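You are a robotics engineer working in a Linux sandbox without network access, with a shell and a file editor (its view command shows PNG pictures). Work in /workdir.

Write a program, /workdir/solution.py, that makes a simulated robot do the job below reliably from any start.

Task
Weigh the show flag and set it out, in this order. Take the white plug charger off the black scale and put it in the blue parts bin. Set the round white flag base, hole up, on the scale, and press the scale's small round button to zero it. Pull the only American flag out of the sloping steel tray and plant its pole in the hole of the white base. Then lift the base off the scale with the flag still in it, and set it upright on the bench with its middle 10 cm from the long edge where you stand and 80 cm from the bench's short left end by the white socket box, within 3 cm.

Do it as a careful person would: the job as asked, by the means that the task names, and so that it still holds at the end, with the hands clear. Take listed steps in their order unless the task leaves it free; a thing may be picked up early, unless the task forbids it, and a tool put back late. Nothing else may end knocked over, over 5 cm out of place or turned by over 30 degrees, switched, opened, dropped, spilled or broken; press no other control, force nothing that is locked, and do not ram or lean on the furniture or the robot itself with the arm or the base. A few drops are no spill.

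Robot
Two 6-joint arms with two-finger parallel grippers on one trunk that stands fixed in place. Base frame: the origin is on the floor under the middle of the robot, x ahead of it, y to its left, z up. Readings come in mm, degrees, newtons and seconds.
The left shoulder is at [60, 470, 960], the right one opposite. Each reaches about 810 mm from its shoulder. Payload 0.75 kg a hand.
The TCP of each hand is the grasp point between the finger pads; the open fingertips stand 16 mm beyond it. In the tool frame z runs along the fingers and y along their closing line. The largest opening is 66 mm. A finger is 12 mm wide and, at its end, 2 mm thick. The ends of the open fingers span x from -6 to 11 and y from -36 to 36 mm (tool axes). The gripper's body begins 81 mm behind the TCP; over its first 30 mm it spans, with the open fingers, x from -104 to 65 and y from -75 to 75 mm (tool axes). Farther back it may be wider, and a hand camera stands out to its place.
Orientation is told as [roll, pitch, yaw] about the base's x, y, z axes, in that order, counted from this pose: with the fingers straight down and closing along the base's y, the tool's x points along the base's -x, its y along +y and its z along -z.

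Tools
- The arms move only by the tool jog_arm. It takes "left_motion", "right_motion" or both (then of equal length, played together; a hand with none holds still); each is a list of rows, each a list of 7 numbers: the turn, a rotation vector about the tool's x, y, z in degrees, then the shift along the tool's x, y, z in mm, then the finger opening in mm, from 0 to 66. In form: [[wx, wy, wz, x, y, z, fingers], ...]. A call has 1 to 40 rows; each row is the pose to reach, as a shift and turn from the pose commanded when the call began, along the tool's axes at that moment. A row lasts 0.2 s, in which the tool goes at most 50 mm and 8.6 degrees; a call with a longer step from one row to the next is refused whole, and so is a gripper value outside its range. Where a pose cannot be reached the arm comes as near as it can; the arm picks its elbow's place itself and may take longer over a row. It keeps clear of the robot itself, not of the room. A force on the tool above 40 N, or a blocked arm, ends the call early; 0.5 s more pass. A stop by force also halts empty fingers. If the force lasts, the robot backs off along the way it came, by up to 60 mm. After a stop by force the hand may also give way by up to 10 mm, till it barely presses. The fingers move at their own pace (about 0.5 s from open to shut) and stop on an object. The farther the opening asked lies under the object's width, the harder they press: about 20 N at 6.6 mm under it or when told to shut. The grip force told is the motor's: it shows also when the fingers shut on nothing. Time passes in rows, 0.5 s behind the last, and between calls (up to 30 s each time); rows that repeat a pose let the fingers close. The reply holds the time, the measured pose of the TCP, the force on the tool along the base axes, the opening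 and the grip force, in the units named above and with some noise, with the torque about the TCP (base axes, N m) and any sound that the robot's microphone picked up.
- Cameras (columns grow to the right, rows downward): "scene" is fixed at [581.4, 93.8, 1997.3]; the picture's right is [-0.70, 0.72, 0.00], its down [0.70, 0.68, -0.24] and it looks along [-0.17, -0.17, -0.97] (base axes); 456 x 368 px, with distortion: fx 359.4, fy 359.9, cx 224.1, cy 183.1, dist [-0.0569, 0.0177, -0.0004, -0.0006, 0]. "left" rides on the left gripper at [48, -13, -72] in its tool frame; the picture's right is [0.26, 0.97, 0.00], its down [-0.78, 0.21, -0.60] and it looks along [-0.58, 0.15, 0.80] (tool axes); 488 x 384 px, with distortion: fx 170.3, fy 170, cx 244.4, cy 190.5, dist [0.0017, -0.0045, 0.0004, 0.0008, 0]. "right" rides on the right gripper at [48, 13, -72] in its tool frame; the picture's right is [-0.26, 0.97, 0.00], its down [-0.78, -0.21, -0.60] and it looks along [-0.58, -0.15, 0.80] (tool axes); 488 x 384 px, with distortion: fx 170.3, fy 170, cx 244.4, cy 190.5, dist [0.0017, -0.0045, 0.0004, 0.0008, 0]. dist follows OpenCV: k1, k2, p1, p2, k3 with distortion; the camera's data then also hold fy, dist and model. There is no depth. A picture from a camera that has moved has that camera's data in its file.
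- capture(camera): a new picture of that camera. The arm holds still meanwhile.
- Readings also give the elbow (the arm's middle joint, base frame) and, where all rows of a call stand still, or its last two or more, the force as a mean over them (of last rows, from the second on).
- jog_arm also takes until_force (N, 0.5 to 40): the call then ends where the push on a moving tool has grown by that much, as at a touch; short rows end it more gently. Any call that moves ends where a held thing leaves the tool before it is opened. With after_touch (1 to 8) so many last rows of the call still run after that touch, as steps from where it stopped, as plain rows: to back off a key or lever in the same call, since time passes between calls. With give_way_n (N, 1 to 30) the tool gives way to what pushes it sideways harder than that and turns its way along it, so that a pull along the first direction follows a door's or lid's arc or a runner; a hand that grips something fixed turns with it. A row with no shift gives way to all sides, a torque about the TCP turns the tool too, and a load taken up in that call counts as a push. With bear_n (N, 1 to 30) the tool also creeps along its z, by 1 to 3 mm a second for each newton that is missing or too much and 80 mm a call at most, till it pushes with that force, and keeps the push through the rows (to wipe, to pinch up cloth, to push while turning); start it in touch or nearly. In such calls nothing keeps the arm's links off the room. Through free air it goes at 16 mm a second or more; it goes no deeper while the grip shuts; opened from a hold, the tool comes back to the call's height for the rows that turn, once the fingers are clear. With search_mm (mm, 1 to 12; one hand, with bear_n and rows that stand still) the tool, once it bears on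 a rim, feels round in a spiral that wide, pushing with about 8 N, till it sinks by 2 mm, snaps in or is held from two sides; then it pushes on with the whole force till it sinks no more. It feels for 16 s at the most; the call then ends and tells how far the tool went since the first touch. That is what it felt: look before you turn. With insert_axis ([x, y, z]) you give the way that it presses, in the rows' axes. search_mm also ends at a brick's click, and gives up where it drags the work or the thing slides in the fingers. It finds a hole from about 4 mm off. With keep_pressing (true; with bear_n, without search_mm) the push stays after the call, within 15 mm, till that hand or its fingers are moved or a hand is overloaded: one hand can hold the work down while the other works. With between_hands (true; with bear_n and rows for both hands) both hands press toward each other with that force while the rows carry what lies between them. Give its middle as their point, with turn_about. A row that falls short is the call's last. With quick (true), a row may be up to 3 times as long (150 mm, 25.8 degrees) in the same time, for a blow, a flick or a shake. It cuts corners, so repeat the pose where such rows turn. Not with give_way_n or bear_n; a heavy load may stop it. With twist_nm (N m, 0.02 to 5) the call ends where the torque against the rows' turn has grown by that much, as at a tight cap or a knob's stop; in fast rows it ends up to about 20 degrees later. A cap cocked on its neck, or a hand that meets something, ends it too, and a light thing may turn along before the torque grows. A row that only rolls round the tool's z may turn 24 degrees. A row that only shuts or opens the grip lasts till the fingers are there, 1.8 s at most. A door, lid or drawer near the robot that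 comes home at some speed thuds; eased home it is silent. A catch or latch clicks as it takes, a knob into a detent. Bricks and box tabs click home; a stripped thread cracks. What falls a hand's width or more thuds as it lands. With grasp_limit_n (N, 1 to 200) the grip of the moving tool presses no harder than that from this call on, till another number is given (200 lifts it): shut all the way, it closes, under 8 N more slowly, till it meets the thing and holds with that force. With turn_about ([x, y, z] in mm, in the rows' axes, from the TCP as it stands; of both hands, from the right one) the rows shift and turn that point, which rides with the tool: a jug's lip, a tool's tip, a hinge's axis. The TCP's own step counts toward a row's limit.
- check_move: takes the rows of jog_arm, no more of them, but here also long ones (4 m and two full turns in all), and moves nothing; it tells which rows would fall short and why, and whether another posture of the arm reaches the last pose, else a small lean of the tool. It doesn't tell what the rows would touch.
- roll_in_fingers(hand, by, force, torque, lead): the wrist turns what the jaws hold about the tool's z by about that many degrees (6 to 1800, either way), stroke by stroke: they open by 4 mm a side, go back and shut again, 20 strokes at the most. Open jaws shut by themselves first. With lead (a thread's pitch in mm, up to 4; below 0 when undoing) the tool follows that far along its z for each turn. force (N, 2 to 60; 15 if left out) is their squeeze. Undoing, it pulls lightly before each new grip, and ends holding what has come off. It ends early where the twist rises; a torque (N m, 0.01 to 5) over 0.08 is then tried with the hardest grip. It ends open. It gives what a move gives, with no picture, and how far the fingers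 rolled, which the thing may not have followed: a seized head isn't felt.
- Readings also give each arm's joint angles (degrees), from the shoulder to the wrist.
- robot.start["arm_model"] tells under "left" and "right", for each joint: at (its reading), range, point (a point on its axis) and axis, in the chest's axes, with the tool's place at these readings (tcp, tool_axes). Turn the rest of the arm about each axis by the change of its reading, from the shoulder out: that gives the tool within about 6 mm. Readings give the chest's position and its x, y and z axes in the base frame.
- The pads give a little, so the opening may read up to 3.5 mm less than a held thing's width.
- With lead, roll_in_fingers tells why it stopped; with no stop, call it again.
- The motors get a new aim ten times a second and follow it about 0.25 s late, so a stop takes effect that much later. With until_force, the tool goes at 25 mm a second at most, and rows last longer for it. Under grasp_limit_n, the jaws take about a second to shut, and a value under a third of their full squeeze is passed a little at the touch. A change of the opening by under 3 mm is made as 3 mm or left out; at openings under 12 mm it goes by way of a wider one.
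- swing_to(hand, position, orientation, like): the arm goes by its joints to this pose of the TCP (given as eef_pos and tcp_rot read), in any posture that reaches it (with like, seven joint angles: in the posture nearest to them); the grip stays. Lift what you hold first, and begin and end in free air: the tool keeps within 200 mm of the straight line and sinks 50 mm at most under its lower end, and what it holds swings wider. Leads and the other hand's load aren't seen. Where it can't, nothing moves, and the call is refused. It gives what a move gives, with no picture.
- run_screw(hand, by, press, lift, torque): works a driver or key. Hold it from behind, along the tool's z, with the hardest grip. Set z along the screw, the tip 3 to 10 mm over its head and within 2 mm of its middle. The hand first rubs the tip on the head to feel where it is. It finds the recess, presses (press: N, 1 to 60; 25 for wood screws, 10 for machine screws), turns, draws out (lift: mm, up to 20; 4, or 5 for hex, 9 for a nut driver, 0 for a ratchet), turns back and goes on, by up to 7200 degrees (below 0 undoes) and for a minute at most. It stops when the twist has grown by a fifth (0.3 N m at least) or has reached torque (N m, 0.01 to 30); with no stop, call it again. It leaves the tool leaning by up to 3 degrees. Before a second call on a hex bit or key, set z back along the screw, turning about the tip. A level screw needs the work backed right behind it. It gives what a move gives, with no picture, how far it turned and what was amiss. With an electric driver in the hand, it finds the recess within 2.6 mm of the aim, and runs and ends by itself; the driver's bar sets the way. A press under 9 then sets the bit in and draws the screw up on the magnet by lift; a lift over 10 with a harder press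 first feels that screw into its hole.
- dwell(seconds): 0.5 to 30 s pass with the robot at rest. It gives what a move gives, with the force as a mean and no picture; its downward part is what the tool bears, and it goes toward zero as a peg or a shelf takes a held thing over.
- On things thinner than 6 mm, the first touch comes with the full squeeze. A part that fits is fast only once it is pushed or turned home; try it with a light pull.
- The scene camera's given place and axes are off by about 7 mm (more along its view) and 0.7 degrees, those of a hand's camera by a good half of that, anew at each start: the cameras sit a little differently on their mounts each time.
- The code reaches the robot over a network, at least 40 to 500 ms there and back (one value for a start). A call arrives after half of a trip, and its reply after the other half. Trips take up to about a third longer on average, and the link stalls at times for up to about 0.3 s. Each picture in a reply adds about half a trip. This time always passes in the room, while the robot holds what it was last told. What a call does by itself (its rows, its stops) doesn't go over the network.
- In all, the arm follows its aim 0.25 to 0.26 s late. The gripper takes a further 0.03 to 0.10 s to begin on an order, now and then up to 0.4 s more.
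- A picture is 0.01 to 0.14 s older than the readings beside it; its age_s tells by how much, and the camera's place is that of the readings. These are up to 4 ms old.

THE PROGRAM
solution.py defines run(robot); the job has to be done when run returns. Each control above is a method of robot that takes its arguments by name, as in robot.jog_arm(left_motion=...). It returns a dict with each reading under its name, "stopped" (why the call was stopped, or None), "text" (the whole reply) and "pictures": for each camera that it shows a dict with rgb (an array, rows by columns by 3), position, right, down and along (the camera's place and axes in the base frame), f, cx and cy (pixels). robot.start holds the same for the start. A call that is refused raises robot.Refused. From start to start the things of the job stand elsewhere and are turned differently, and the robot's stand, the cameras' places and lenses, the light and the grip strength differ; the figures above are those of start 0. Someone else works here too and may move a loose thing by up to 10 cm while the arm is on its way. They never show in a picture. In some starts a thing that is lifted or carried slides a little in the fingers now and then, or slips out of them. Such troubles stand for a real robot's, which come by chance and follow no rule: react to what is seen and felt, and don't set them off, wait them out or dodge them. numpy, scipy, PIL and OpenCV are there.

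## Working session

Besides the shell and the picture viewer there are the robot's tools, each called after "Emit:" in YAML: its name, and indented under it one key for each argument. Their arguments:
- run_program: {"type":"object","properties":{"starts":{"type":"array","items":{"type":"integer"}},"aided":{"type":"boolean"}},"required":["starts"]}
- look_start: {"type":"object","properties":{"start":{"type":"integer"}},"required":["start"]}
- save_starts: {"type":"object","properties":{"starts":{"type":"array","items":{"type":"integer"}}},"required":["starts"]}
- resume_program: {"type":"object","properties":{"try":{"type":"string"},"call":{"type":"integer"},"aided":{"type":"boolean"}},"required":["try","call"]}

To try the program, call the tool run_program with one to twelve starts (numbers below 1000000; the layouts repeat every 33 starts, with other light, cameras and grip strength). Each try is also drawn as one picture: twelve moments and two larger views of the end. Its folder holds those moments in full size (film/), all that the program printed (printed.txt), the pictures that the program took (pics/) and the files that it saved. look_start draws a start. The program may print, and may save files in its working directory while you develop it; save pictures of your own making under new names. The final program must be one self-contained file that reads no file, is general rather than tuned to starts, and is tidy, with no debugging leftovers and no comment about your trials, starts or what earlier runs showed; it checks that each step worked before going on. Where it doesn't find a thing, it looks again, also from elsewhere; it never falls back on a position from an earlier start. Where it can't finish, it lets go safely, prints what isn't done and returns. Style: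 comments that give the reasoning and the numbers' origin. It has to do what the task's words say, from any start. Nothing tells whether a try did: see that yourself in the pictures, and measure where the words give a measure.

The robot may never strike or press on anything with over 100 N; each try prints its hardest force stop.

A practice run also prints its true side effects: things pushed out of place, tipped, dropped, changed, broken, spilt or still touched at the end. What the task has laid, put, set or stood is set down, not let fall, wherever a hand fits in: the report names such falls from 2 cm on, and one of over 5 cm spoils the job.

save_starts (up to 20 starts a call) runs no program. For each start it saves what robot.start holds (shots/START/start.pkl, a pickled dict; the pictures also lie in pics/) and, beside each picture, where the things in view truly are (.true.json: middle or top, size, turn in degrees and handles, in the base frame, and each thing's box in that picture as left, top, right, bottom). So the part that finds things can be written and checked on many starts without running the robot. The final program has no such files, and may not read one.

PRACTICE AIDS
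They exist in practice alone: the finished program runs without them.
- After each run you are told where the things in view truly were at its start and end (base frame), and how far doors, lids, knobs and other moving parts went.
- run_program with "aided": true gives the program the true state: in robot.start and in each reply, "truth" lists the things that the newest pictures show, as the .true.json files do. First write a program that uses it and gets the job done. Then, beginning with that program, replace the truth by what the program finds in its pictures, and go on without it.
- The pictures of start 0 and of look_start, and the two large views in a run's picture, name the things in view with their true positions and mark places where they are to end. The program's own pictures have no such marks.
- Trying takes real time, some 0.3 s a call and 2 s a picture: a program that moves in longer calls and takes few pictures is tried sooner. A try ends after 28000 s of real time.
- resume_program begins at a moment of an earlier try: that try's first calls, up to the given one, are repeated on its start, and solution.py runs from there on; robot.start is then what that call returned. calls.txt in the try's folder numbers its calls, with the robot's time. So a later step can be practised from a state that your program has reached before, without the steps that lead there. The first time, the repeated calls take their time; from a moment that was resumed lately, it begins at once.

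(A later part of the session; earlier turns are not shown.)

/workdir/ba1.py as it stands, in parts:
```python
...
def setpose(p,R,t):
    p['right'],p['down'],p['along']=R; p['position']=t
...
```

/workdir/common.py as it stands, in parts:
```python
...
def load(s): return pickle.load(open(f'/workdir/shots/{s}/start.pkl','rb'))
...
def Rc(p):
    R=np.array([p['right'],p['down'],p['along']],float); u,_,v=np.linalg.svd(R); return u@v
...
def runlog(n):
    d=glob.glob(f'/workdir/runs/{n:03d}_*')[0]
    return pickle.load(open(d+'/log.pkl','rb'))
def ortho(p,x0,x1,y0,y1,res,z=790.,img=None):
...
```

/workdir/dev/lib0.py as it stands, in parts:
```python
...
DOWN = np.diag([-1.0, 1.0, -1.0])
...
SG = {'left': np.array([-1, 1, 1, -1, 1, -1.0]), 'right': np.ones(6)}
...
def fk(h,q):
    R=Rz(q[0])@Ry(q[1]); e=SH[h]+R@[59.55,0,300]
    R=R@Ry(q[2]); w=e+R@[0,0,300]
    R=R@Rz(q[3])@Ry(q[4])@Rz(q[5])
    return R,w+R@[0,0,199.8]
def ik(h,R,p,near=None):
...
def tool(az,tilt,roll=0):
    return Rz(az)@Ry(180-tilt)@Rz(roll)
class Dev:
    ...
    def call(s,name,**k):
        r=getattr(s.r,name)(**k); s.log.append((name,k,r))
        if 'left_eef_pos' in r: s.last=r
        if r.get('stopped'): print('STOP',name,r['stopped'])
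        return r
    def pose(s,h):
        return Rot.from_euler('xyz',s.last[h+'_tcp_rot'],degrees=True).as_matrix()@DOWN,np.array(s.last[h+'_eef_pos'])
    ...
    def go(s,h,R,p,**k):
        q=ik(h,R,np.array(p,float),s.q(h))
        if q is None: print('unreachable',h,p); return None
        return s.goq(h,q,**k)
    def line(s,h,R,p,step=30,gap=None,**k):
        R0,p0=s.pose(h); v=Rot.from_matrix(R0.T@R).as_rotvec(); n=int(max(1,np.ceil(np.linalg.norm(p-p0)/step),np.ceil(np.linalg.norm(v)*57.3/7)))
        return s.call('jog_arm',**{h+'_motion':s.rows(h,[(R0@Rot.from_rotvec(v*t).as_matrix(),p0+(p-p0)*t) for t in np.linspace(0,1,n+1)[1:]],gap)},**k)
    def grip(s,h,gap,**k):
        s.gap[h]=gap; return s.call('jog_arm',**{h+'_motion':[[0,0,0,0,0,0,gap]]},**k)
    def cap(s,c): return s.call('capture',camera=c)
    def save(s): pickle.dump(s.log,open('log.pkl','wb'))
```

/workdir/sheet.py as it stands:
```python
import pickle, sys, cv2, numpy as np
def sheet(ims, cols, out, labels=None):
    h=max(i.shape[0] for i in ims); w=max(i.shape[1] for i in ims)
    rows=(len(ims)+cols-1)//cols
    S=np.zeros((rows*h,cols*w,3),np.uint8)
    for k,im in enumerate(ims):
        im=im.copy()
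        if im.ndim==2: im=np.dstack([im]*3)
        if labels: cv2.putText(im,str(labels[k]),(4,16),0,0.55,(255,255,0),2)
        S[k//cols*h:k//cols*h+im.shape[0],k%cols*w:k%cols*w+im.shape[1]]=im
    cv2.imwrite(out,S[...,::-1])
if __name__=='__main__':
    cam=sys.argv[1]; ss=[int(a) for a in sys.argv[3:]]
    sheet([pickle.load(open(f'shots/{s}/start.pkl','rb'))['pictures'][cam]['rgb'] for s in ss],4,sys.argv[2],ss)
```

```bash
cd /workdir; cat > ba3.py <<'E'
from ba1 import *
import scipy.sparse as sp
V,M=pickle.load(open('ba5.pkl','rb'))
Rs,Ts=pickle.load(open('p5.pkl','rb'))
ia,ib=M[:,0].astype(int),M[:,1].astype(int); ra,rb=M[:,2:5],M[:,5:8]
B=(330,1080,-450,450); res=1.5
def hp(p):
    o=ortho(p,*B,res).astype(np.float32); m=ortho(p,*B,res,img=p['mask']*255)>250
    g=o.mean(2); c=np.log(o+3); 
    reg=m.copy()
    med=np.median(c[reg&(g>40)&(g<130)],axis=0)
    d=c-med; chroma=np.abs(d[...,0]-d[...,2])
    ok=m&(np.abs(d.mean(2))<0.45)&(cv2.GaussianBlur(chroma,(0,0),1.5)<0.09)
    lg=np.log(g+3); sm=cv2.GaussianBlur(lg,(0,0),1.2)
    gr=np.hypot(cv2.Sobel(sm,cv2.CV_32F,1,0),cv2.Sobel(sm,cv2.CV_32F,0,1))/8
    ok&=gr<0.02
    xs=np.arange(B[0],B[1],res)[:,None]; ys=np.arange(B[2],B[3],res)[None]
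    D=np.sqrt((xs-p['position'][0])**2+(ys-p['position'][1])**2+(790-p['position'][2])**2)
    ok&=D*D/(p['position'][2]-790)<700
    ok&=~((xs>370)&(xs<610)&(ys>-30)&(ys<300))
    ok=cv2.erode(ok.astype(np.uint8),np.ones((5,5),np.uint8)).astype(np.float32)
    b=lambda s:cv2.GaussianBlur(lg*ok,(0,0),s)/(cv2.GaussianBlur(ok,(0,0),s)+1e-4)
    return (b(1.3)-b(7))*ok,ok
def dense(S=5):
    H=[hp(p) for p in V]; out=[]; r=14
    for i in range(r+S+1,H[0][0].shape[0]-r-S-1,16):
        for j in range(r+S+1,H[0][0].shape[1]-r-S-1,16):
            ks=[k for k in range(len(V)) if H[k][1][i-r-2:i+r+3,j-r-2:j+r+3].mean()>0.97]
            if len(ks)<3: continue
            T=np.mean([H[k][0][i-r:i+r+1,j-r:j+r+1] for k in ks],0) if S<4 else H[min(ks,key=lambda k:V[k]['position'][2])][0][i-r:i+r+1,j-r:j+r+1]
            obs=[]
            for k in ks:
                c=cv2.matchTemplate(H[k][0][i-r-S:i+r+S+1,j-r-S:j+r+S+1],T,cv2.TM_CCOEFF_NORMED)
                a,b=np.unravel_index(c.argmax(),c.shape)
                if c[a,b]<0.6 or min(a,b)==0 or max(a,b)==2*S: continue
                da=0.5*(c[a-1,b]-c[a+1,b])/(c[a-1,b]-2*c[a,b]+c[a+1,b]); db=0.5*(c[a,b-1]-c[a,b+1])/(c[a,b-1]-2*c[a,b]+c[a,b+1])
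                X=np.array([B[0]+(i+a+da-S)*res,B[2]+(j+b+db-S)*res,790.])
                obs.append((k,*(Rc(V[k])@(X-V[k]['position']))))
            if len(obs)>=3: out.append(np.array(obs))
    return out
def resid(Rs,Ts,O,gid,cnt):
    k=O[:,0].astype(int); d=np.einsum('ni,nij->nj',O[:,1:],Rs[k]); X=Ts[k]+d*((790-Ts[k][:,2])/d[:,2])[:,None]
    mx=np.c_[np.bincount(gid,X[:,0]),np.bincount(gid,X[:,1])]/cnt[:,None]
    return (X[:,:2]-mx[gid]).ravel()
def sift_res(Rs,Ts,sel):
    a=np.einsum('ni,nij->nj',ra[sel],Rs[ia[sel]]); b=np.einsum('ni,nij->nj',rb[sel],Rs[ib[sel]])
    n=np.cross(a,b); s=np.linalg.norm(n,axis=1)
    return ((Ts[ib[sel]]-Ts[ia[sel]])*n).sum(1)/np.maximum(s,0.05)
def model(x,free=None):
    Rs=[];Ts=[]
    for k,p in enumerate(V):
        y=x[:12] if p['h']=='left' else x[12:24]
        q=p['q']; R0,p0=fk(p['h'],q)
        R1,p1=fk(p['h'],q+y[:6]+(0 if free is None else free[k]))
        D=R1@R0.T
        Rs.append(p['R0']@(R1@Rot.from_rotvec(y[6:9],degrees=True).as_matrix()@R0.T).T); Ts.append(p1+D@(p['pos0']-p0)+R1@y[9:12])
    return np.array(Rs),np.array(Ts)
if __name__=='__main__':
    x=np.zeros(24); pri=np.tile(np.r_[.5,.5,.5,3,3,3,[.4]*3,[4]*3],2)
    sel=np.where(np.abs(sift_res(Rs,Ts,np.arange(len(M))))<2.5)[0][::3]
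    free=np.zeros((len(V),6))
    for it,S in enumerate((9,6,3,3)):
        for p,R,t in zip(V,Rs,Ts): setpose(p,R,t)
        G=dense(S); O=np.concatenate(G); gid=np.concatenate([[g]*len(o) for g,o in enumerate(G)]); cnt=np.bincount(gid)
        def f(x):
            Rs,Ts=model(x); return np.r_[resid(Rs,Ts,O,gid,cnt),sift_res(Rs,Ts,sel)*.5,x/pri]
        r=least_squares(f,x,loss='soft_l1',f_scale=1); x=r.x
        print(len(G),len(O),'const',np.median(np.abs(r.fun[:2*len(O)])),x.reshape(2,-1).round(2))
        Rs,Ts=model(x)
        if it>=1:
            def f2(y):
                Rs,Ts=model(x,y.reshape(-1,6)); return np.r_[resid(Rs,Ts,O,gid,cnt),sift_res(Rs,Ts,sel)*.5,y/1.0]
            r=least_squares(f2,free.ravel(),loss='soft_l1',f_scale=.7,max_nfev=6); free=r.x.reshape(-1,6)
            print('free',np.median(np.abs(r.fun[:2*len(O)])),free.std(0))
            Rs,Ts=model(x,free)
    pickle.dump((x,free,Rs,Ts,O,gid,cnt,sel),open('p5b.pkl','wb'))
    n=np.bincount(O[:,0].astype(int),minlength=len(V))
    for k,p in enumerate(V): print(p['h'][0],p['i'],n[k],p['q'].round(),free[k].round(2))
E
time python3 ba3.py
```

```text
158 2680 const 0.39889436501385944 [[ 0.11  0.34 -0.59 -1.59 -0.45 -3.7   0.02 -0.35 -0.27  2.25  0.72 -1.52]
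 [-0.31  0.15 -0.25 -0.31  1.42  2.71  0.14  0.66 -0.26 -1.93  1.03 -6.77]]
156 2616 const 0.4097224493130085 [[ 0.1   0.35 -0.6  -1.59 -0.46 -3.73  0.02 -0.35 -0.24  2.27  0.76 -1.56]
 [-0.31  0.17 -0.27 -0.31  1.44  2.75  0.14  0.66 -0.3  -1.96  0.99 -6.81]]
free 0.3226066084713466 [0.12244197 0.16656225 0.25229374 0.11679203 0.14693526 0.15060317]
143 2453 const 0.3449961304521594 [[ 0.11  0.34 -0.59 -1.6  -0.45 -3.74  0.02 -0.35 -0.24  2.27  0.77 -1.47]
 [-0.3   0.18 -0.29 -0.32  1.45  2.74  0.14  0.66 -0.29 -1.92  1.01 -6.78]]
free 0.26297424688685567 [0.12611961 0.15786779 0.23158421 0.10660269 0.14244913 0.15412883]
145 2476 const 0.3442415058625059 [[ 0.11  0.33 -0.58 -1.59 -0.45 -3.75  0.02 -0.35 -0.24  2.27  0.78 -1.45]
 [-0.31  0.19 -0.29 -0.32  1.45  2.77  0.14  0.66 -0.31 -1.91  1.   -6.79]]
free 0.25968623431461424 [0.12624884 0.15986124 0.23799276 0.10593732 0.14824928 0.15509286]
r 2 74 [ 45.  28.  56. -10.  78.  32.] [ 0.01  0.24 -0.05 -0.08 -0.31  0.06]
r 4 74 [45. 28. 53. -1. 97. 51.] [-0.18  0.31 -0.14  0.11 -0.25 -0.29]
r 6 80 [38. 20. 65.  5. 84. 10.] [-0.05  0.1   0.28  0.09 -0.62 -0.13]
r 8 56 [53. 20. 67. -8. 80. 63.] [-0.18  0.32 -0.21  0.1  -0.23 -0.32]
r 10 89 [ 42.  34.  38.  -0. 103.  17.] [-0.12  0.18  0.01  0.09 -0.35 -0.06]
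r 12 52 [ 37.   7.  84.  14.  68. -35.] [-0.01  0.31 -0.13  0.09 -0.3  -0.04]
r 14 54 [ 36.   5.  89.  11.  63. -42.] [ 0.03  0.42 -0.26  0.11 -0.22  0.05]
r 16 95 [43. 34. 41. -7. 89. 59.] [-0.04  0.1   0.05  0.05 -0.32 -0.14]
r 18 79 [ 38.  52.  16.   4. 120.  19.] [ 0.08  0.05  0.01 -0.12 -0.38  0.13]
r 20 39 [ 50.  27.  65.   2.  76. -15.] [-0.13  0.36 -0.37  0.09 -0.12 -0.17]
r 22 66 [38. 21. 72.  1. 72. -6.] [-0.04  0.14  0.11  0.14 -0.5  -0.14]
r 24 61 [45. 26. 62.  1. 96. 17.] [-0.12  0.41 -0.36  0.06 -0.22 -0.13]
r 26 28 [ 48.  55.  12.   1. 107. -40.] [-0.08  0.03  0.05  0.1  -0.14  0.08]
r 28 60 [47. 34. 56. -0. 94. 18.] [-0.12  0.55 -0.74  0.05  0.13 -0.15]
r 30 11 [ 47.  16.  94.  -3.  37. -12.] [-0.18  0.26 -0.17  0.28 -0.28 -0.28]
r 32 48 [36. 24. 53.  6. 79. -6.] [-0.12  0.22 -0.06  0.19 -0.28 -0.13]
r 34 72 [46. 10. 86. -3. 64. 17.] [-0.19  0.43 -0.26  0.21 -0.29 -0.3 ]
r 36 31 [47. 38. 35. -6. 84. -5.] [-0.12  0.14 -0.    0.12 -0.32 -0.07]
r 38 73 [ 46.  38.  38.  -2. 121.  32.] [-0.12  0.46 -0.44  0.04 -0.18 -0.12]
r 40 74 [ 49.  40.  41.  -2. 105. -38.] [ 0.01  0.48 -0.7  -0.06  0.12  0.04]
r 42 53 [45. 22. 77.  0. 81. 34.] [-0.06  0.44 -0.41  0.01 -0.12 -0.16]
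r 44 4 [ 41.  34.  44.  13.  72. -63.] [-0.05  0.3  -0.28  0.09 -0.1   0.02]
r 47 55 [ 47.  15.  93.   2.  52. 128.] [-0.19  0.31 -0.24  0.26 -0.12 -0.39]
r 49 76 [ 48.  38.  34.  -8.  91. 175.] [-0.09  0.01  0.27  0.11 -0.45 -0.08]
r 51 57 [ 46.   6. 102.  -4.  50. 139.] [-0.13  0.5  -0.3   0.12 -0.27 -0.05]
r 53 72 [ 33.  22.  74.  11.  70. 102.] [ 0.03  0.19 -0.04  0.03 -0.31 -0.  ]
r 55 51 [ 54.  40.  39.  -8.  88. 167.] [-0.26  0.05  0.05  0.29 -0.35 -0.29]
r 57 65 [ 36.   2. 102.  20.  34. 138.] [ 0.04  0.31 -0.    0.22 -0.43 -0.22]
r 59 73 [ 48.  16.  64.  -2.  70. 158.] [-0.17  0.19  0.1   0.19 -0.45 -0.21]
r 61 72 [38. 26. 62.  7. 81. 99.] [-0.03  0.34 -0.27  0.05 -0.17 -0.02]
r 63 49 [ 42.   7.  98.   4.  54. 153.] [-0.03  0.4  -0.19  0.13 -0.31 -0.14]
r 65 76 [ 34.  20.  59.  10.  83. 110.] [ 0.    0.29 -0.11  0.06 -0.26 -0.02]
r 68 78 [ 50.  43.  13.  -0. 123.   5.] [-0.26  0.21  0.02  0.22 -0.27 -0.15]
l 81 3 [-33.  23.  72.   4. 100.  14.] [ 0.13  0.21 -0.03  0.   -0.26  0.1 ]
l 83 10 [-35.  16.  88. -15.  58.   4.] [ 0.15  0.25 -0.11 -0.05 -0.12  0.32]
l 85 22 [-38.  40.  46.  -4. 105. -28.] [ 0.23  0.19 -0.17 -0.06 -0.06  0.27]
l 87 1 [-48.  38.  63.  12.  70. -22.] [ 0.22  0.09 -0.03 -0.03 -0.12  0.23]
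l 89 3 [-26.  23.  63.  -6. 106. -27.] [-0.04  0.3  -0.21  0.04 -0.1  -0.12]
l 91 4 [-39.  26.  72.  -1.  77.  34.] [ 0.09  0.29 -0.14 -0.06 -0.2  -0.  ]
l 93 0 [-22.   4. 107. -14.  50.  32.] [ 0.12  0.35 -0.33 -0.18  0.    0.24]
l 95 13 [-27.  34.  40. -10.  92.  33.] [-0.01  0.14  0.    0.02 -0.21  0.07]
l 97 10 [-37.  34.  60.  -0.  95. -11.] [ 0.11  0.15 -0.03  0.   -0.25  0.15]
l 99 1 [-43.  15.  85.  -6.  65.  24.] [ 0.12  0.19 -0.   -0.02 -0.31  0.13]
l 101 1 [-32.  27.  52.   5. 113.  58.] [ 0.03  0.27 -0.04 -0.01 -0.27 -0.  ]
l 103 0 [-38.  15.  92.  -1.  67.  42.] [ 0.12  0.29 -0.16 -0.06 -0.19  0.12]
l 105 13 [-42.   8.  80.   8.  76.  -8.] [ 0.03  0.11  0.28  0.12 -0.48 -0.07]
l 107 26 [-49.  42.  36.  16.  78.  -4.] [ 0.08 -0.19  0.52  0.07 -0.38 -0.03]
l 109 22 [-41.  43.  42.  -6. 104. -28.] [ 0.16  0.12 -0.05  0.02 -0.14  0.19]
l 111 10 [-20.  16.  74. -15.  75.  56.] [-0.07  0.13  0.    0.04 -0.26 -0.02]
l 113 1 [-38.  20.  78.   2.  82.  12.] [ 0.13  0.09  0.08 -0.05 -0.31  0.1 ]
l 115 36 [-46.  33.  54.   7.  68.   3.] [ 0.05 -0.19  0.55  0.1  -0.5   0.07]
l 117 21 [-42.  34.  47.   2. 103.  55.] [ 0.07  0.09  0.18  0.02 -0.39 -0.05]
l 119 0 [-25.  19. 101.  11.  31.  12.] [-0.02  0.   -0.06 -0.14  0.04 -0.15]
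l 121 14 [-36.  18.  75.   3.  65.  -7.] [ 0.18  0.18 -0.17 -0.04 -0.06  0.23]
l 123 6 [-42.  37.  50.   3. 105. -20.] [ 0.17  0.27 -0.26  0.06 -0.06  0.14]
l 126 32 [-65.  38.  61.  32.  60.  86.] [ 0.15 -0.11  0.41  0.14 -0.36 -0.03]
l 128 47 [-61.  35.  72.  53.  51.  62.] [ 0.2  -0.01  0.21  0.19 -0.33 -0.11]
l 130 9 [-31.  -6. 118.  47.  21.  88.] [ 0.01  0.5  -0.45 -0.07  0.01  0.05]
l 132 52 [-50.  37.  39.   2.  77. 142.] [ 0.08  0.12 -0.11  0.13  0.06  0.03]
l 134 33 [-55.  28.  80.  52.  48.  78.] [ 0.14  0.07  0.15  0.21 -0.27 -0.16]
l 136 36 [-47.  56.  20.  -1.  81. 157.] [ 0.17  0.07  0.08 -0.09 -0.09  0.13]
l 138 7 [-46.  35.  54.   8.  81. 118.] [ 0.08  0.09  0.02 -0.05 -0.18  0.08]
l 140 18 [-50.  12.  97.  14.  44. 138.] [ 0.24  0.13  0.09 -0.15 -0.29  0.18]
l 142 14 [-27.   7. 105.   8.  28. 154.] [-0.01  0.27 -0.05  0.11 -0.33 -0.11]
l 144 13 [-47.  54.  25.   9.  85. 134.] [ 0.19 -0.05  0.26 -0.13 -0.2   0.12]
l 147 1 [-48.  32.  38.   0. 112. -14.] [ 0.15  0.16  0.01  0.07 -0.22  0.16]
real	1m3.087s
user	1m6.702s
sys	0m4.427s
```

```bash
cd /workdir
cat > dev/e3.py <<'E'
def run(robot):
    d=Dev(robot)
    try:
        # side views of right gripper by the left camera
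        d.go('right',tool(20,0,0),[300,-300,1200])
        d.go('right',tool(65,60,0),[330,-60,1000]); 
        d.go('left',tool(-60,0,0),[280,250,1150])
        d.go('left',tool(-60,20,0),[330,150,1050]); d.cap('left'); d.cap('scene')
        d.go('right',tool(40,60,0),[400,-130,1020]); 
        d.go('left',tool(-65,45,0),[300,10,1090]); d.cap('left'); d.cap('scene')
        d.grip('right',5); d.cap('left')
        d.go('left',tool(-75,45,0),[250,-30,1130]); d.cap('left')
        d.go('left',tool(-60,20,0),[330,150,1050]); d.grip('right',66)
        d.go('right',tool(45,60,0),[480,-50,900]); d.cap('left'); d.cap('scene')
        d.go('left',tool(-75,45,0),[250,0,1080]); d.cap('left')
        d.go('left',tool(-60,20,0),[330,150,1050])
        d.go('right',tool(45,30,0),[400,-130,1100])
        d.go('right',tool(20,0,0),[300,-380,1200])
        # tray views
        for (az,t,ro,p) in [(0,0,0,[330,-470,1180]),(-20,10,0,[330,-620,1160]),(20,10,0,[380,-350,1180]),(0,55,0,[380,-450,1100]),(0,60,0,[400,-470,1060])]:
            d.go('right',tool(az,t,ro),p); d.cap('right')
        d.go('right',tool(0,30,0),[330,-470,1150])
        for (az,t,ro,p) in [(-60,40,0,[420,-130,1080]),(-60,50,0,[440,-130,960]),(-70,30,0,[300,-130,1100])]:
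            d.go('left',tool(az,t,ro),p); d.cap('left')
        # small steps
        h='left'
        d.go(h,tool(-40,60,0),[508,66,950])
        d.go(h,tool(-40,60,0),[508,66,910])
        for k in range(3):
            r=d.call('dwell',seconds=3); print('dwell',r[h+'_eef_pos'],r[h+'_tcp_rot'],r[h+'_ft_force'])
        for ax in np.eye(3):
            for sg,n in((1,8),(-1,16),(1,8)):
                for k in range(n):
                    R,p=d.pose(h); d.line(h,R,p+ax*sg*1.5)
                    print(ax*sg,d.last[h+'_eef_pos'],d.q(h),d.last[h+'_ft_force'])
    finally:
        d.save()
E
cat dev/lib0.py dev/e3.py > solution.py
```

```text
(no output)
```

Emit:
run_program:
  starts: [1]
  aided: true

```text
start 1: the program ran to its end; ended at 135 s after 140 calls; force stops 0; side effects: none; picture: runs/006_start1/film.png
truly, at the start (base frame, mm): plug charger middle [480.0, 86.0, 820.0], turned 90.0 degrees; parts bin middle [430.0, 216.0, 822.0], turned -90.0 degrees; flag desk stand middle [555.0, -126.0, 806.0], turned -102.0 degrees; kitchen scale pan top [508.0, 66.0, 808.0], turned -90.0 degrees; kitchen scale tare button middle [404.0, 11.0, 809.0], slid to -0.0 (shut 0.0, open 2.0); small american flag middle [539.0, -480.0, 1082.0], turned -57.0 degrees; white stand's hole top [555.0, -126.0, 797.0], turned -102.0 degrees; demo bench top [710.0, -40.0, 790.0], turned 90.0 degrees; degreaser spray trigger middle [397.0, 584.0, 1015.0], turned to -0.0 degrees (shut 0.0, open 20.0); degreaser spray middle [410.0, 550.0, 925.0], turned -70.0 degrees; sponge bowl middle [410.0, 375.0, 815.0], turned 90.0 degrees; flag cloth middle [500.0, -528.0, 1110.0], its own corners [[541.0, -486.0, 1093.0], [463.0, -561.0, 1035.0], [428.0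, -497.0, 1094.0], [540.0, -510.0, 1191.0]], 41% lying open; display turntable plug middle [605.0, 579.0, 880.0], turned 0.0 degrees; bolt middle [430.0, 231.0, 803.0], turned 0.0 degrees
truly, at the end (base frame, mm): parts bin middle [430.0, 216.0, 822.0], turned -90.0 degrees; flag desk stand middle [555.0, -126.0, 806.0], turned -102.0 degrees; small american flag middle [539.0, -480.0, 1082.0], turned -57.0 degrees; white stand's hole top [555.0, -126.0, 797.0], turned -102.0 degrees; demo bench top [710.0, -40.0, 790.0], turned 90.0 degrees; kitchen scale middle [490.0, 66.0, 799.0], turned -90.0 degrees; flag cloth middle [500.0, -528.0, 1110.0], its own corners [[541.0, -486.0, 1093.0], [463.0, -561.0, 1035.0], [428.0, -497.0, 1094.0], [540.0, -510.0, 1191.0]], 41% lying open; locating pin middle [752.0, -3.0, 845.0], turned 90.0 degrees; locating pin middle [752.0, -21.0, 845.0], turned 90.0 degrees; locating pin middle [752.0, -39.0, 845.0], turned 90.0 degrees; locating pin middle [752.0, -57.0, 845.0], turned 90.0 degrees; pin block middle [770.0, -30.0, 803.0], turned 90.0 degrees; locating pin middle [557.0, -554.0, 968.0], turned 90.0 degrees; hex key middle [780.0, 80.0, 792.0], turned 170.0 degrees; locating pin middle [524.0, -666.0, 939.0], turned 90.0 degrees; locating pin middle [524.0, -682.0, 934.0], turned 90.0 degrees
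truly, parts that move: kitchen scale tare button slides from 0 (shut) to 2 (open) mm: -0 at the start, -0 to -0 on the way, -0 at the end; degreaser spray trigger turns from 0 (shut) to 20 (open) degrees: -0 at the start, -0 to -0 on the way, -0 at the end
. 0. 1.] [505.7, 28.4, 947.4] [-44.3  28.2  91.6 -75.8   1.4  74.5] [9.0, -9.8, -9.1]
[0. 0. 1.] [505.6, 28.4, 947.6] [-44.3  28.1  91.6 -73.8   1.5  72.5] [9.4, -9.7, -9.6]
[0. 0. 1.] [506.0, 29.4, 947.8] [-44.2  28.1  91.6 -72.4   1.6  71.1] [10.2, -9.8, -9.7]
[0. 0. 1.] [505.9, 29.3, 949.4] [-44.1  27.9  91.6 -69.3   1.7  68. ] [10.4, -9.7, -9.9]
[-0. -0. -1.] [505.8, 29.5, 949.4] [-44.1  27.9  91.6 -68.    1.7  66.7] [9.9, -9.8, -9.9]
[-0. -0. -1.] [505.8, 29.7, 949.3] [-44.1  27.9  91.6 -65.5   1.8  64.2] [6.2, -6.3, -7.6]
[-0. -0. -1.] [505.7, 29.8, 949.4] [-44.1  27.8  91.6 -64.9   1.8  63.7] [7.4, -5.6, -5.7]
[-0. -0. -1.] [505.6, 30.0, 949.2] [-44.1  27.8  91.7 -64.9   1.8  63.6] [6.6, -4.9, -5.6]
[-0. -0. -1.] [505.5, 30.0, 949.2] [-44.1  27.8  91.7 -65.1   1.8  63.7] [6.3, -3.9, -5.8]
[-0. -0. -1.] [505.4, 30.0, 949.3] [-44.1  27.8  91.7 -66.1   1.7  64.7] [5.0, -3.1, -2.7]
[-0. -0. -1.] [505.4, 30.0, 949.4] [-44.1  27.8  91.8 -68.5   1.7  67.1] [5.5, -2.7, -3.4]
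[-0. -0. -1.] [505.3, 30.0, 949.5] [-44.1  27.8  91.8 -69.8   1.7  68.3] [1.5, 0.7, 0.6]
[-0. -0. -1.] [505.3, 29.8, 949.7] [-44.2  27.8  91.8 -71.8   1.7  70.4] [-2.6, 3.4, 2.6]
[-0. -0. -1.] [505.7, 29.8, 950.1] [-44.2  27.8  91.7 -71.3   1.7  70.1] [-3.2, 4.4, 2.9]
[-0. -0. -1.] [505.8, 29.7, 950.2] [-44.2  27.8  91.7 -71.2   1.7  70.1] [-3.4, 4.4, 2.9]
[-0. -0. -1.] [505.8, 29.6, 950.3] [-44.2  27.8  91.7 -71.9   1.6  70.8] [-1.3, 2.8, 1.8]
[-0. -0. -1.] [505.9, 29.6, 950.3] [-44.2  27.8  91.7 -73.7   1.6  72.6] [-2.8, 3.8, 3.4]
[-0. -0. -1.] [505.9, 29.5, 950.4] [-44.2  27.8  91.7 -75.    1.6  73.8] [-3.3, 4.5, 3.7]
[-0. -0. -1.] [506.0, 29.6, 950.3] [-44.2  27.8  91.8 -77.1   1.5  76. ] [-1.3, 3.2, 3.2]
[-0. -0. -1.] [506.1, 29.5, 949.8] [-44.2  27.9  91.8 -82.6   1.4  81.4] [-3.0, 2.2, 3.2]
[0. 0. 1.] [506.1, 29.4, 949.7] [-44.2  27.9  91.8 -84.9   1.4  83.7] [-2.0, 2.3, 3.3]
[0. 0. 1.] [506.1, 29.3, 949.7] [-44.2  27.9  91.8 -88.2   1.4  87.1] [-1.3, 1.2, 1.9]
[0. 0. 1.] [506.2, 29.3, 949.7] [-44.2  27.9  91.8 -89.1   1.4  87.8] [-1.7, -0.2, 1.1]
[0. 0. 1.] [506.0, 29.1, 949.4] [-44.2  27.9  91.8 -88.8   1.4  87.5] [0.0, -1.2, -0.4]
[0. 0. 1.] [506.0, 29.2, 949.3] [-44.2  27.9  91.8 -88.1   1.4  86.9] [0.7, -1.4, -1.0]
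[0. 0. 1.] [506.0, 29.3, 949.1] [-44.2  27.9  91.8 -86.1   1.5  85. ] [0.6, -2.3, -2.0]
[0. 0. 1.] [506.0, 29.5, 948.9] [-44.2  27.9  91.8 -83.4   1.5  82.2] [2.9, -3.3, -2.9]
[0. 0. 1.] [505.9, 29.6, 948.7] [-44.2  27.9  91.8 -79.9   1.5  78.6] [2.8, -4.3, -3.6]
```

```bash
cd /workdir; head -75 runs/006_start1/printed.txt | cut -c1-130; python3 - <<'E'
from common import *
L=runlog(6)
C=[(i,list(r['pictures'].values())[0]['rgb']) for i,(n,k,r) in enumerate(L) if n=='capture' and k['camera']!='scene']
gam=lambda im:(255*(im/255.)**0.6).astype(np.uint8)
sheet([gam(c[1]) for c in C],4,'v/a.png',[c[0] for c in C])
for n,k,r in L:
    if n=='jog_arm' and 'short' in r['text']: print(r['text'][-300:])
E
```

```text
unreachable left [420, -130, 1080]
unreachable left [300, -130, 1100]
dwell [501.6, 27.5, 940.2] [-3.5, -58.9, -41.6] [10.6, -7.2, -8.2]
dwell [501.6, 27.9, 940.7] [-3.5, -59.0, -41.6] [8.4, -5.9, -6.4]
dwell [501.6, 28.1, 941.3] [-3.5, -59.0, -41.6] [6.8, -5.6, -5.5]
[1. 0. 0.] [502.7, 29.6, 941.4] [-44.6  28.3  92.1 -53.6   1.1  52. ] [-2.7, -1.3, -1.8]
[1. 0. 0.] [503.4, 29.9, 941.9] [-44.5  28.3  92.  -53.8   1.2  52.3] [-5.5, -0.5, -0.2]
[1. 0. 0.] [504.0, 29.9, 942.7] [-44.4  28.3  91.9 -53.9   1.4  52.4] [-5.5, 0.9, -0.4]
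[1. 0. 0.] [505.9, 30.2, 944.9] [-44.2  28.2  91.6 -54.3   1.6  52.9] [-6.9, 1.0, 1.3]
[1. 0. 0.] [507.8, 30.0, 947.1] [-44.   28.2  91.2 -54.8   1.7  53.5] [-8.9, 1.7, 1.8]
[1. 0. 0.] [509.7, 31.2, 948.3] [-43.8  28.2  91.  -55.6   2.   54.4] [-8.5, 2.1, 2.9]
[1. 0. 0.] [511.5, 30.8, 950.8] [-43.6  28.3  90.7 -56.1   2.1  55. ] [-10.3, 4.3, 3.8]
[1. 0. 0.] [513.8, 30.9, 953.8] [-43.4  28.3  90.2 -55.7   2.4  54.8] [-10.6, 4.6, 5.0]
[-1. -0. -0.] [514.0, 31.0, 953.9] [-43.4  28.3  90.2 -55.5   2.4  54.5] [-3.4, 1.9, 2.3]
[-1. -0. -0.] [512.8, 29.9, 953.7] [-43.6  28.3  90.2 -56.    2.3  54.8] [3.4, 0.4, -0.3]
[-1. -0. -0.] [512.3, 29.7, 953.3] [-43.6  28.3  90.3 -56.6   2.2  55.3] [6.6, -2.0, -1.5]
[-1. -0. -0.] [509.8, 29.7, 950.4] [-43.8  28.3  90.8 -58.2   2.   56.8] [8.3, -2.7, -2.7]
[-1. -0. -0.] [508.7, 29.2, 949.2] [-44.   28.3  91.  -59.    1.9  57.5] [9.6, -4.2, -3.3]
[-1. -0. -0.] [506.5, 29.2, 946.8] [-44.2  28.2  91.4 -59.8   1.6  58.2] [9.7, -5.2, -4.2]
[-1. -0. -0.] [505.7, 29.1, 946.0] [-44.3  28.2  91.5 -60.5   1.5  59. ] [10.3, -6.0, -5.7]
[-1. -0. -0.] [504.1, 28.3, 944.9] [-44.5  28.2  91.7 -60.9   1.3  59.4] [10.3, -6.2, -6.0]
[-1. -0. -0.] [502.1, 28.8, 942.6] [-44.6  28.2  92.1 -61.6   1.1  59.9] [10.8, -5.8, -7.5]
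[-1. -0. -0.] [501.6, 28.9, 942.1] [-44.7  28.2  92.2 -61.9   1.   60.1] [11.3, -6.9, -7.6]
[-1. -0. -0.] [501.5, 28.9, 941.8] [-44.7  28.1  92.3 -61.9   1.   60.1] [12.0, -6.0, -6.9]
[-1. -0. -0.] [499.5, 27.7, 941.0] [-45.   28.1  92.5 -62.4   0.7  60.7] [10.3, -6.1, -8.4]
[-1. -0. -0.] [498.6, 27.9, 940.0] [-45.   28.1  92.7 -62.5   0.7  60.8] [11.3, -6.6, -9.1]
[-1. -0. -0.] [496.9, 27.7, 938.5] [-45.2  28.1  92.9 -63.1   0.5  61.2] [12.4, -9.0, -9.4]
[-1. -0. -0.] [495.1, 28.4, 938.5] [-45.3  27.8  93.3 -63.2   0.4  61.3] [13.0, -7.9, -10.2]
[-1. -0. -0.] [493.0, 28.3, 938.5] [-45.5  27.6  93.7 -63.2   0.2  61.1] [12.2, -8.4, -8.8]
[1. 0. 0.] [492.9, 28.3, 938.6] [-45.5  27.5  93.8 -62.8   0.2  60.6] [5.2, -5.9, -5.6]
[1. 0. 0.] [492.9, 28.3, 938.9] [-45.5  27.5  93.7 -62.7   0.2  60.7] [0.3, -3.2, -3.7]
[1. 0. 0.] [494.0, 29.3, 939.3] [-45.4  27.5  93.7 -62.8   0.2  60.9] [-3.2, -1.8, -1.9]
[1. 0. 0.] [495.4, 28.9, 941.2] [-45.3  27.5  93.5 -63.    0.3  61. ] [-4.1, -0.4, 0.2]
[1. 0. 0.] [497.9, 29.8, 942.8] [-45.   27.5  93.2 -63.2   0.6  61.4] [-4.8, 1.6, 0.2]
[1. 0. 0.] [499.0, 30.0, 944.7] [-44.9  27.5  93.  -63.5   0.7  61.8] [-6.8, 1.9, 1.9]
[1. 0. 0.] [500.8, 29.7, 947.0] [-44.7  27.5  92.6 -63.7   0.8  62. ] [-6.7, 2.3, 2.7]
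[1. 0. 0.] [501.8, 30.2, 947.8] [-44.6  27.5  92.5 -63.6   1.   62. ] [-7.2, 3.1, 2.6]
[0. 1. 0.] [503.0, 30.7, 948.4] [-44.5  27.5  92.4 -63.9   1.1  62.4] [-5.1, 1.1, 1.1]
[0. 1. 0.] [503.4, 31.4, 948.4] [-44.3  27.5  92.4 -64.3   1.2  62.9] [-1.8, -0.2, 0.1]
[0. 1. 0.] [504.4, 32.1, 948.4] [-44.2  27.5  92.4 -65.    1.3  63.6] [-1.5, -0.5, -0.8]
[0. 1. 0.] [504.9, 32.6, 948.7] [-44.1  27.5  92.4 -66.5   1.4  65.1] [5.3, -6.3, -5.2]
[0. 1. 0.] [504.7, 33.7, 947.4] [-44.   27.5  92.5 -67.6   1.4  66.3] [8.2, -6.7, -6.4]
[0. 1. 0.] [504.8, 34.9, 946.3] [-43.9  27.4  92.7 -69.7   1.5  68.5] [6.4, -6.7, -5.7]
[0. 1. 0.] [504.9, 36.5, 944.5] [-43.8  27.4  93.  -72.6   1.6  71.6] [8.0, -8.4, -8.4]
[0. 1. 0.] [505.3, 39.1, 941.9] [-43.5  27.4  93.5 -80.9   1.8  80. ] [8.8, -9.8, -8.0]
[-0. -1. -0.] [505.3, 39.1, 942.1] [-43.5  27.4  93.5 -84.    1.8  83.1] [4.3, -4.3, -3.2]
[-0. -1. -0.] [505.3, 39.1, 942.3] [-43.5  27.4  93.5 -85.2   1.8  84.1] [0.9, -0.9, -1.4]
[-0. -1. -0.] [504.6, 38.5, 942.6] [-43.6  27.3  93.5 -85.8   1.8  84.6] [1.3, 0.1, -0.4]
[-0. -1. -0.] [503.4, 37.2, 943.1] [-43.7  27.3  93.5 -86.2   1.8  84.9] [-2.1, 2.3, 0.9]
[-0. -1. -0.] [502.9, 35.5, 944.3] [-43.9  27.3  93.3 -86.4   1.7  85.1] [-2.3, 5.2, 1.9]
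[-0. -1. -0.] [502.1, 33.9, 945.8] [-44.1  27.3  93.1 -86.1   1.5  84.7] [-3.8, 5.5, 2.5]
[-0. -1. -0.] [502.3, 32.8, 947.1] [-44.2  27.3  92.9 -85.8   1.4  84.3] [-5.5, 6.2, 3.1]
[-0. -1. -0.] [502.2, 30.9, 949.1] [-44.4  27.3  92.7 -85.1   1.2  83.5] [-5.8, 6.6, 5.1]
[-0. -1. -0.] [503.4, 29.3, 952.7] [-44.5  27.3  92.2 -83.9   1.2  82.4] [-5.7, 7.6, 6.4]
[-0. -1. -0.] [503.9, 28.1, 954.6] [-44.5  27.3  92.  -83.3   1.1  81.6] [-7.1, 8.8, 7.1]
[-0. -1. -0.] [503.3, 27.1, 954.7] [-44.7  27.3  91.9 -82.2   1.   80.5] [-7.6, 9.0, 7.1]
[-0. -1. -0.] [503.1, 25.5, 954.7] [-44.8  27.6  91.6 -80.4   0.9  78.6] [-8.9, 7.5, 7.5]
[-0. -1. -0.] [503.1, 23.8, 955.3] [-44.9  27.7  91.3 -78.7   0.8  76.8] [-7.3, 7.9, 7.1]
[-0. -1. -0.] [503.8, 22.9, 954.7] [-44.9  27.9  91.1 -77.8   0.8  76. ] [-8.0, 9.2, 8.4]
[-0. -1. -0.] [503.7, 21.4, 955.6] [-45.1  28.   90.8 -75.3   0.8  73.3] [-8.0, 9.0, 7.9]
[-0. -1. -0.] [503.7, 19.5, 955.7] [-45.2  28.2  90.5 -73.2   0.7  71.2] [-8.3, 8.9, 8.5]
[0. 1. 0.] [503.8, 19.3, 955.9] [-45.2  28.2  90.4 -71.9   0.7  70. ] [-8.2, 7.2, 6.3]
[0. 1. 0.] [504.1, 19.4, 956.0] [-45.2  28.2  90.4 -68.8   0.7  67. ] [0.1, -0.8, 0.3]
[0. 1. 0.] [505.1, 20.4, 955.9] [-45.1  28.2  90.4 -68.6   0.8  66.9] [1.7, -2.3, -0.7]
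[0. 1. 0.] [505.4, 21.6, 954.7] [-44.9  28.2  90.5 -69.3   0.9  67.7] [3.5, -4.5, -2.5]
[0. 1. 0.] [505.7, 23.0, 953.4] [-44.8  28.2  90.7 -70.    0.9  68.4] [3.5, -4.7, -3.4]
[0. 1. 0.] [505.5, 23.6, 952.1] [-44.8  28.2  90.9 -70.6   0.9  68.9] [3.9, -4.5, -3.7]
[0. 1. 0.] [505.9, 25.5, 950.4] [-44.6  28.2  91.1 -72.    1.   70.5] [5.2, -5.9, -5.1]
[0. 1. 0.] [506.3, 27.2, 949.3] [-44.4  28.2  91.3 -74.2   1.2  72.9] [4.5, -6.0, -4.9]
[0. 0. 1.] [505.8, 28.0, 947.5] [-44.4  28.2  91.5 -76.3   1.2  74.9] [6.1, -7.9, -6.7]
[0. 0. 1.] [505.8, 28.2, 947.4] [-44.4  28.2  91.5 -77.3   1.3  75.9] [7.2, -7.6, -7.3]
[0. 0. 1.] [505.7, 28.3, 947.4] [-44.3  28.2  91.6 -77.4   1.3  76. ] [5.2, -5.7, -5.0]
[0. 0. 1.] [505.7, 28.3, 947.4] [-44.3  28.2  91.5 -76.5   1.4  75.2] [5.0, -6.0, -5.6]
[0. 0. 1.] [505.7, 28.4, 947.4] [-44.3  28.2  91.6 -75.8   1.4  74.5] [9.0, -9.8, -9.1]
[0. 0. 1.] [505.6, 28.4, 947.6] [-44.3  28.1  91.6 -73.8   1.5  72.5] [9.4, -9.7, -9.6]
ger_gap: 65.8
right_gripper_force: 0.0
right_joint angles: [0.5, -34.6, 0.0, 109.5, -0.3, 75.3, 0.6]
right_elbow: [-61.0, -471.0, 1241.1]
left joints allow a turn about the tool's z of: [160.0, -320.0]
chest position: [-0.1, 0.1, 959.8]
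chest axes: [[1.0, 0.0, 0.0], [0.0, 1.0, 0.0], [0.0, 0.0, 1.0]]
ger_gap: 65.8
right_gripper_force: 0.1
right_joint angles: [0.5, -34.6, 0.0, 109.5, -0.3, 75.3, 0.6]
right_elbow: [-61.0, -471.0, 1241.1]
left joints allow a turn about the tool's z of: [170.0, -340.0]
chest position: [-0.1, 0.1, 959.8]
chest axes: [[1.0, 0.0, 0.0], [0.0, 1.0, 0.0], [0.0, 0.0, 1.0]]
```

View /workdir/v/a.png

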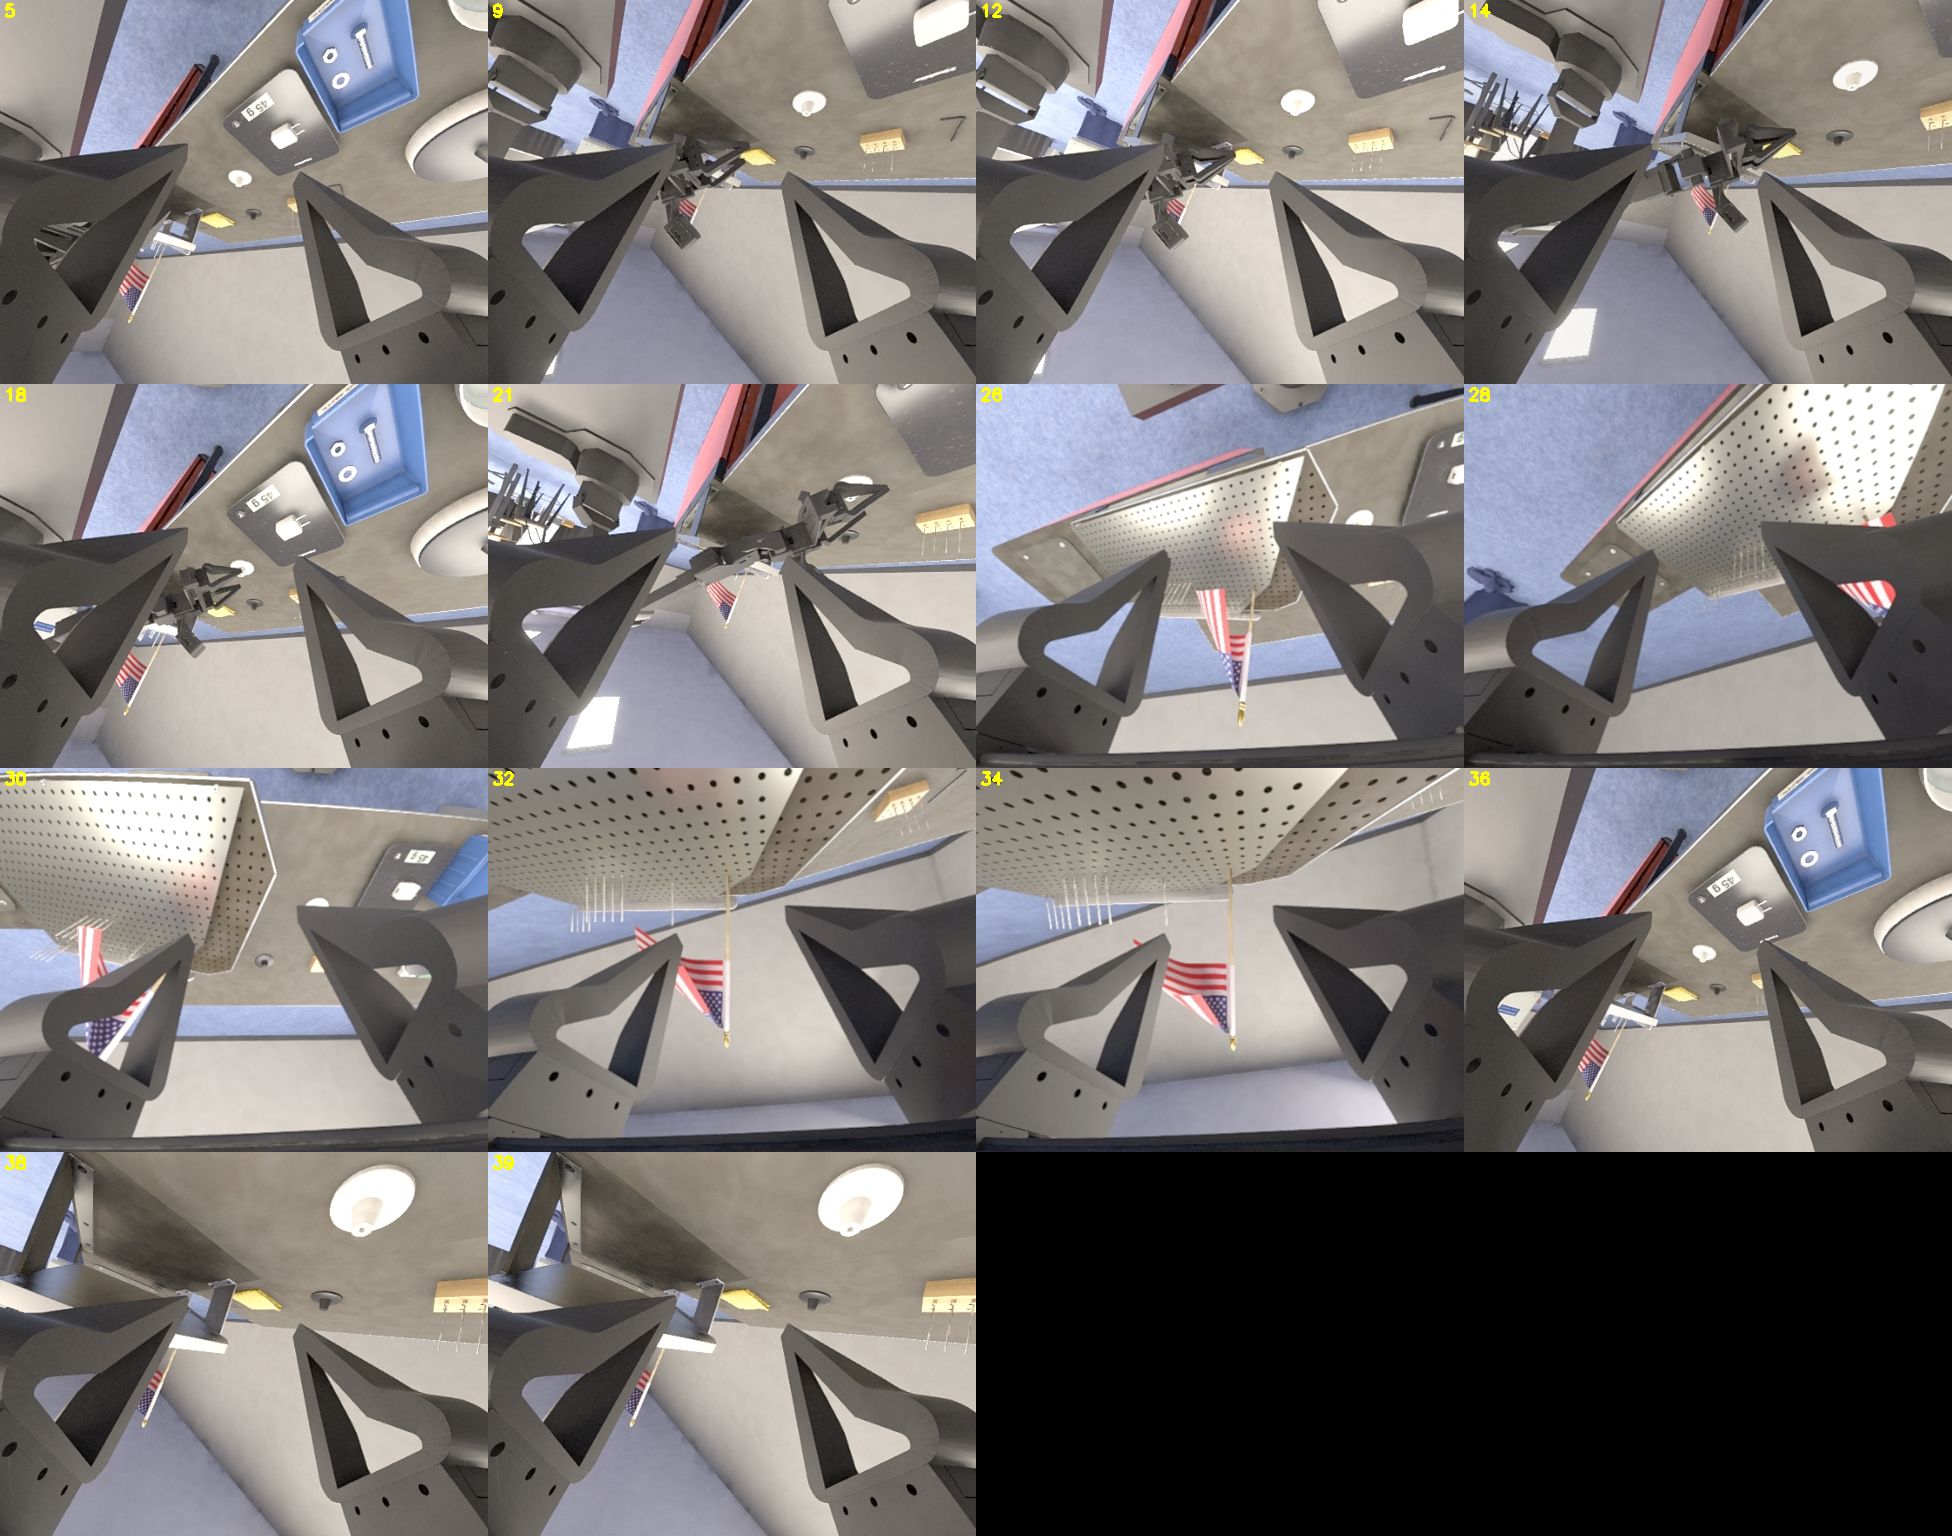

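```bash
cd /workdir; python3 - <<'E'
from common import *
L=runlog(6)
for i in (37,40,41):
    n,k,r=L[i]
    print(i,n,len(list(k.values())[0]),r['left_eef_pos'],r['left_joint angles'],r['t'],[l for l in r['text'].split('\n') if not l.startswith(('left_','right_','chest','t:'))],r['stopped'])
E
cat > dev/e4.py <<'E'
def run(robot):
    d=Dev(robot)
    rec=[]
    try:
        h='left'
        d.go(h,tool(-30,10,0),[400,250,1150])
        for (R,p) in ((tool(-10,60,0),np.array([508,66,950.])),(tool(-55,60,0),np.array([600,20,950.]))):
            qc=ik(h,R,p,d.q(h))
            r=d.call('swing_to',hand=h,position=list(p),orientation=list(Rot.from_matrix(R@DOWN).as_euler('xyz',degrees=True)),like=list(np.insert(qc*SG[h],2,0)))
            print(r['text']); print(qc)
            def step(q,n=1):
                nonlocal qc
                R0,p0=fk(h,qc); R1,p1=fk(h,q)
                row=[*map(float,Rot.from_matrix(R0.T@R1).as_rotvec(degrees=True)),*map(float,R0.T@(p1-p0)),66]
                r=d.call('jog_arm',left_motion=[row]*n); qc=q.copy()
                rec.append((qc.copy(),d.q(h),ik(h,*d.pose(h),d.q(h)),r['t'],r[h+'_ft_force'],r[h+'_wrist_torque']))
            for st,n in ((.25,10),(-.25,20),(.25,14),(.05,16),(-.25,14),(-.05,16),(.25,4)):
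                for k in range(n): step(qc+st*np.array([1,-1,1,1,1,1]))
            d.go(h,tool(-30,30,0),[450,100,1100])
    finally:
        d.save(); pickle.dump(rec,open('rec.pkl','wb'))
E
cat dev/lib0.py dev/e4.py > solution.py
```

```text
37 jog_arm 11 [440.1, -128.6, 967.0] [57.1, 46.3, 0.0, 48.9, 3.0, 35.2, -4.5] 45.1 ["left joints allow a turn about the tool's z of: [170.0, -180.0]"] None
40 jog_arm 7 [499.8, 23.9, 940.9] [45.1, 28.6, 0.0, 91.6, 49.6, 1.5, -47.7] 47.6 ["left hand out of reach, approached as far as the arm can: row 7 (row 7: the arm can't take that pose from this posture; short by 40.0 mm and 5.0 degrees)", "left joints allow a turn about the tool's z of: [160.0, -320.0]"] None
41 jog_arm 2 [501.6, 26.9, 940.4] [44.8, 28.6, 0.0, 91.8, 52.6, 1.1, -51.0] 48.4 ["left hand out of reach, approached as far as the arm can: row 1 (row 1: the arm can't take that pose from this posture; short by 26.0 mm and 3.0 degrees)", "left joints allow a turn about the tool's z of: [170.0, -340.0]"] None
```

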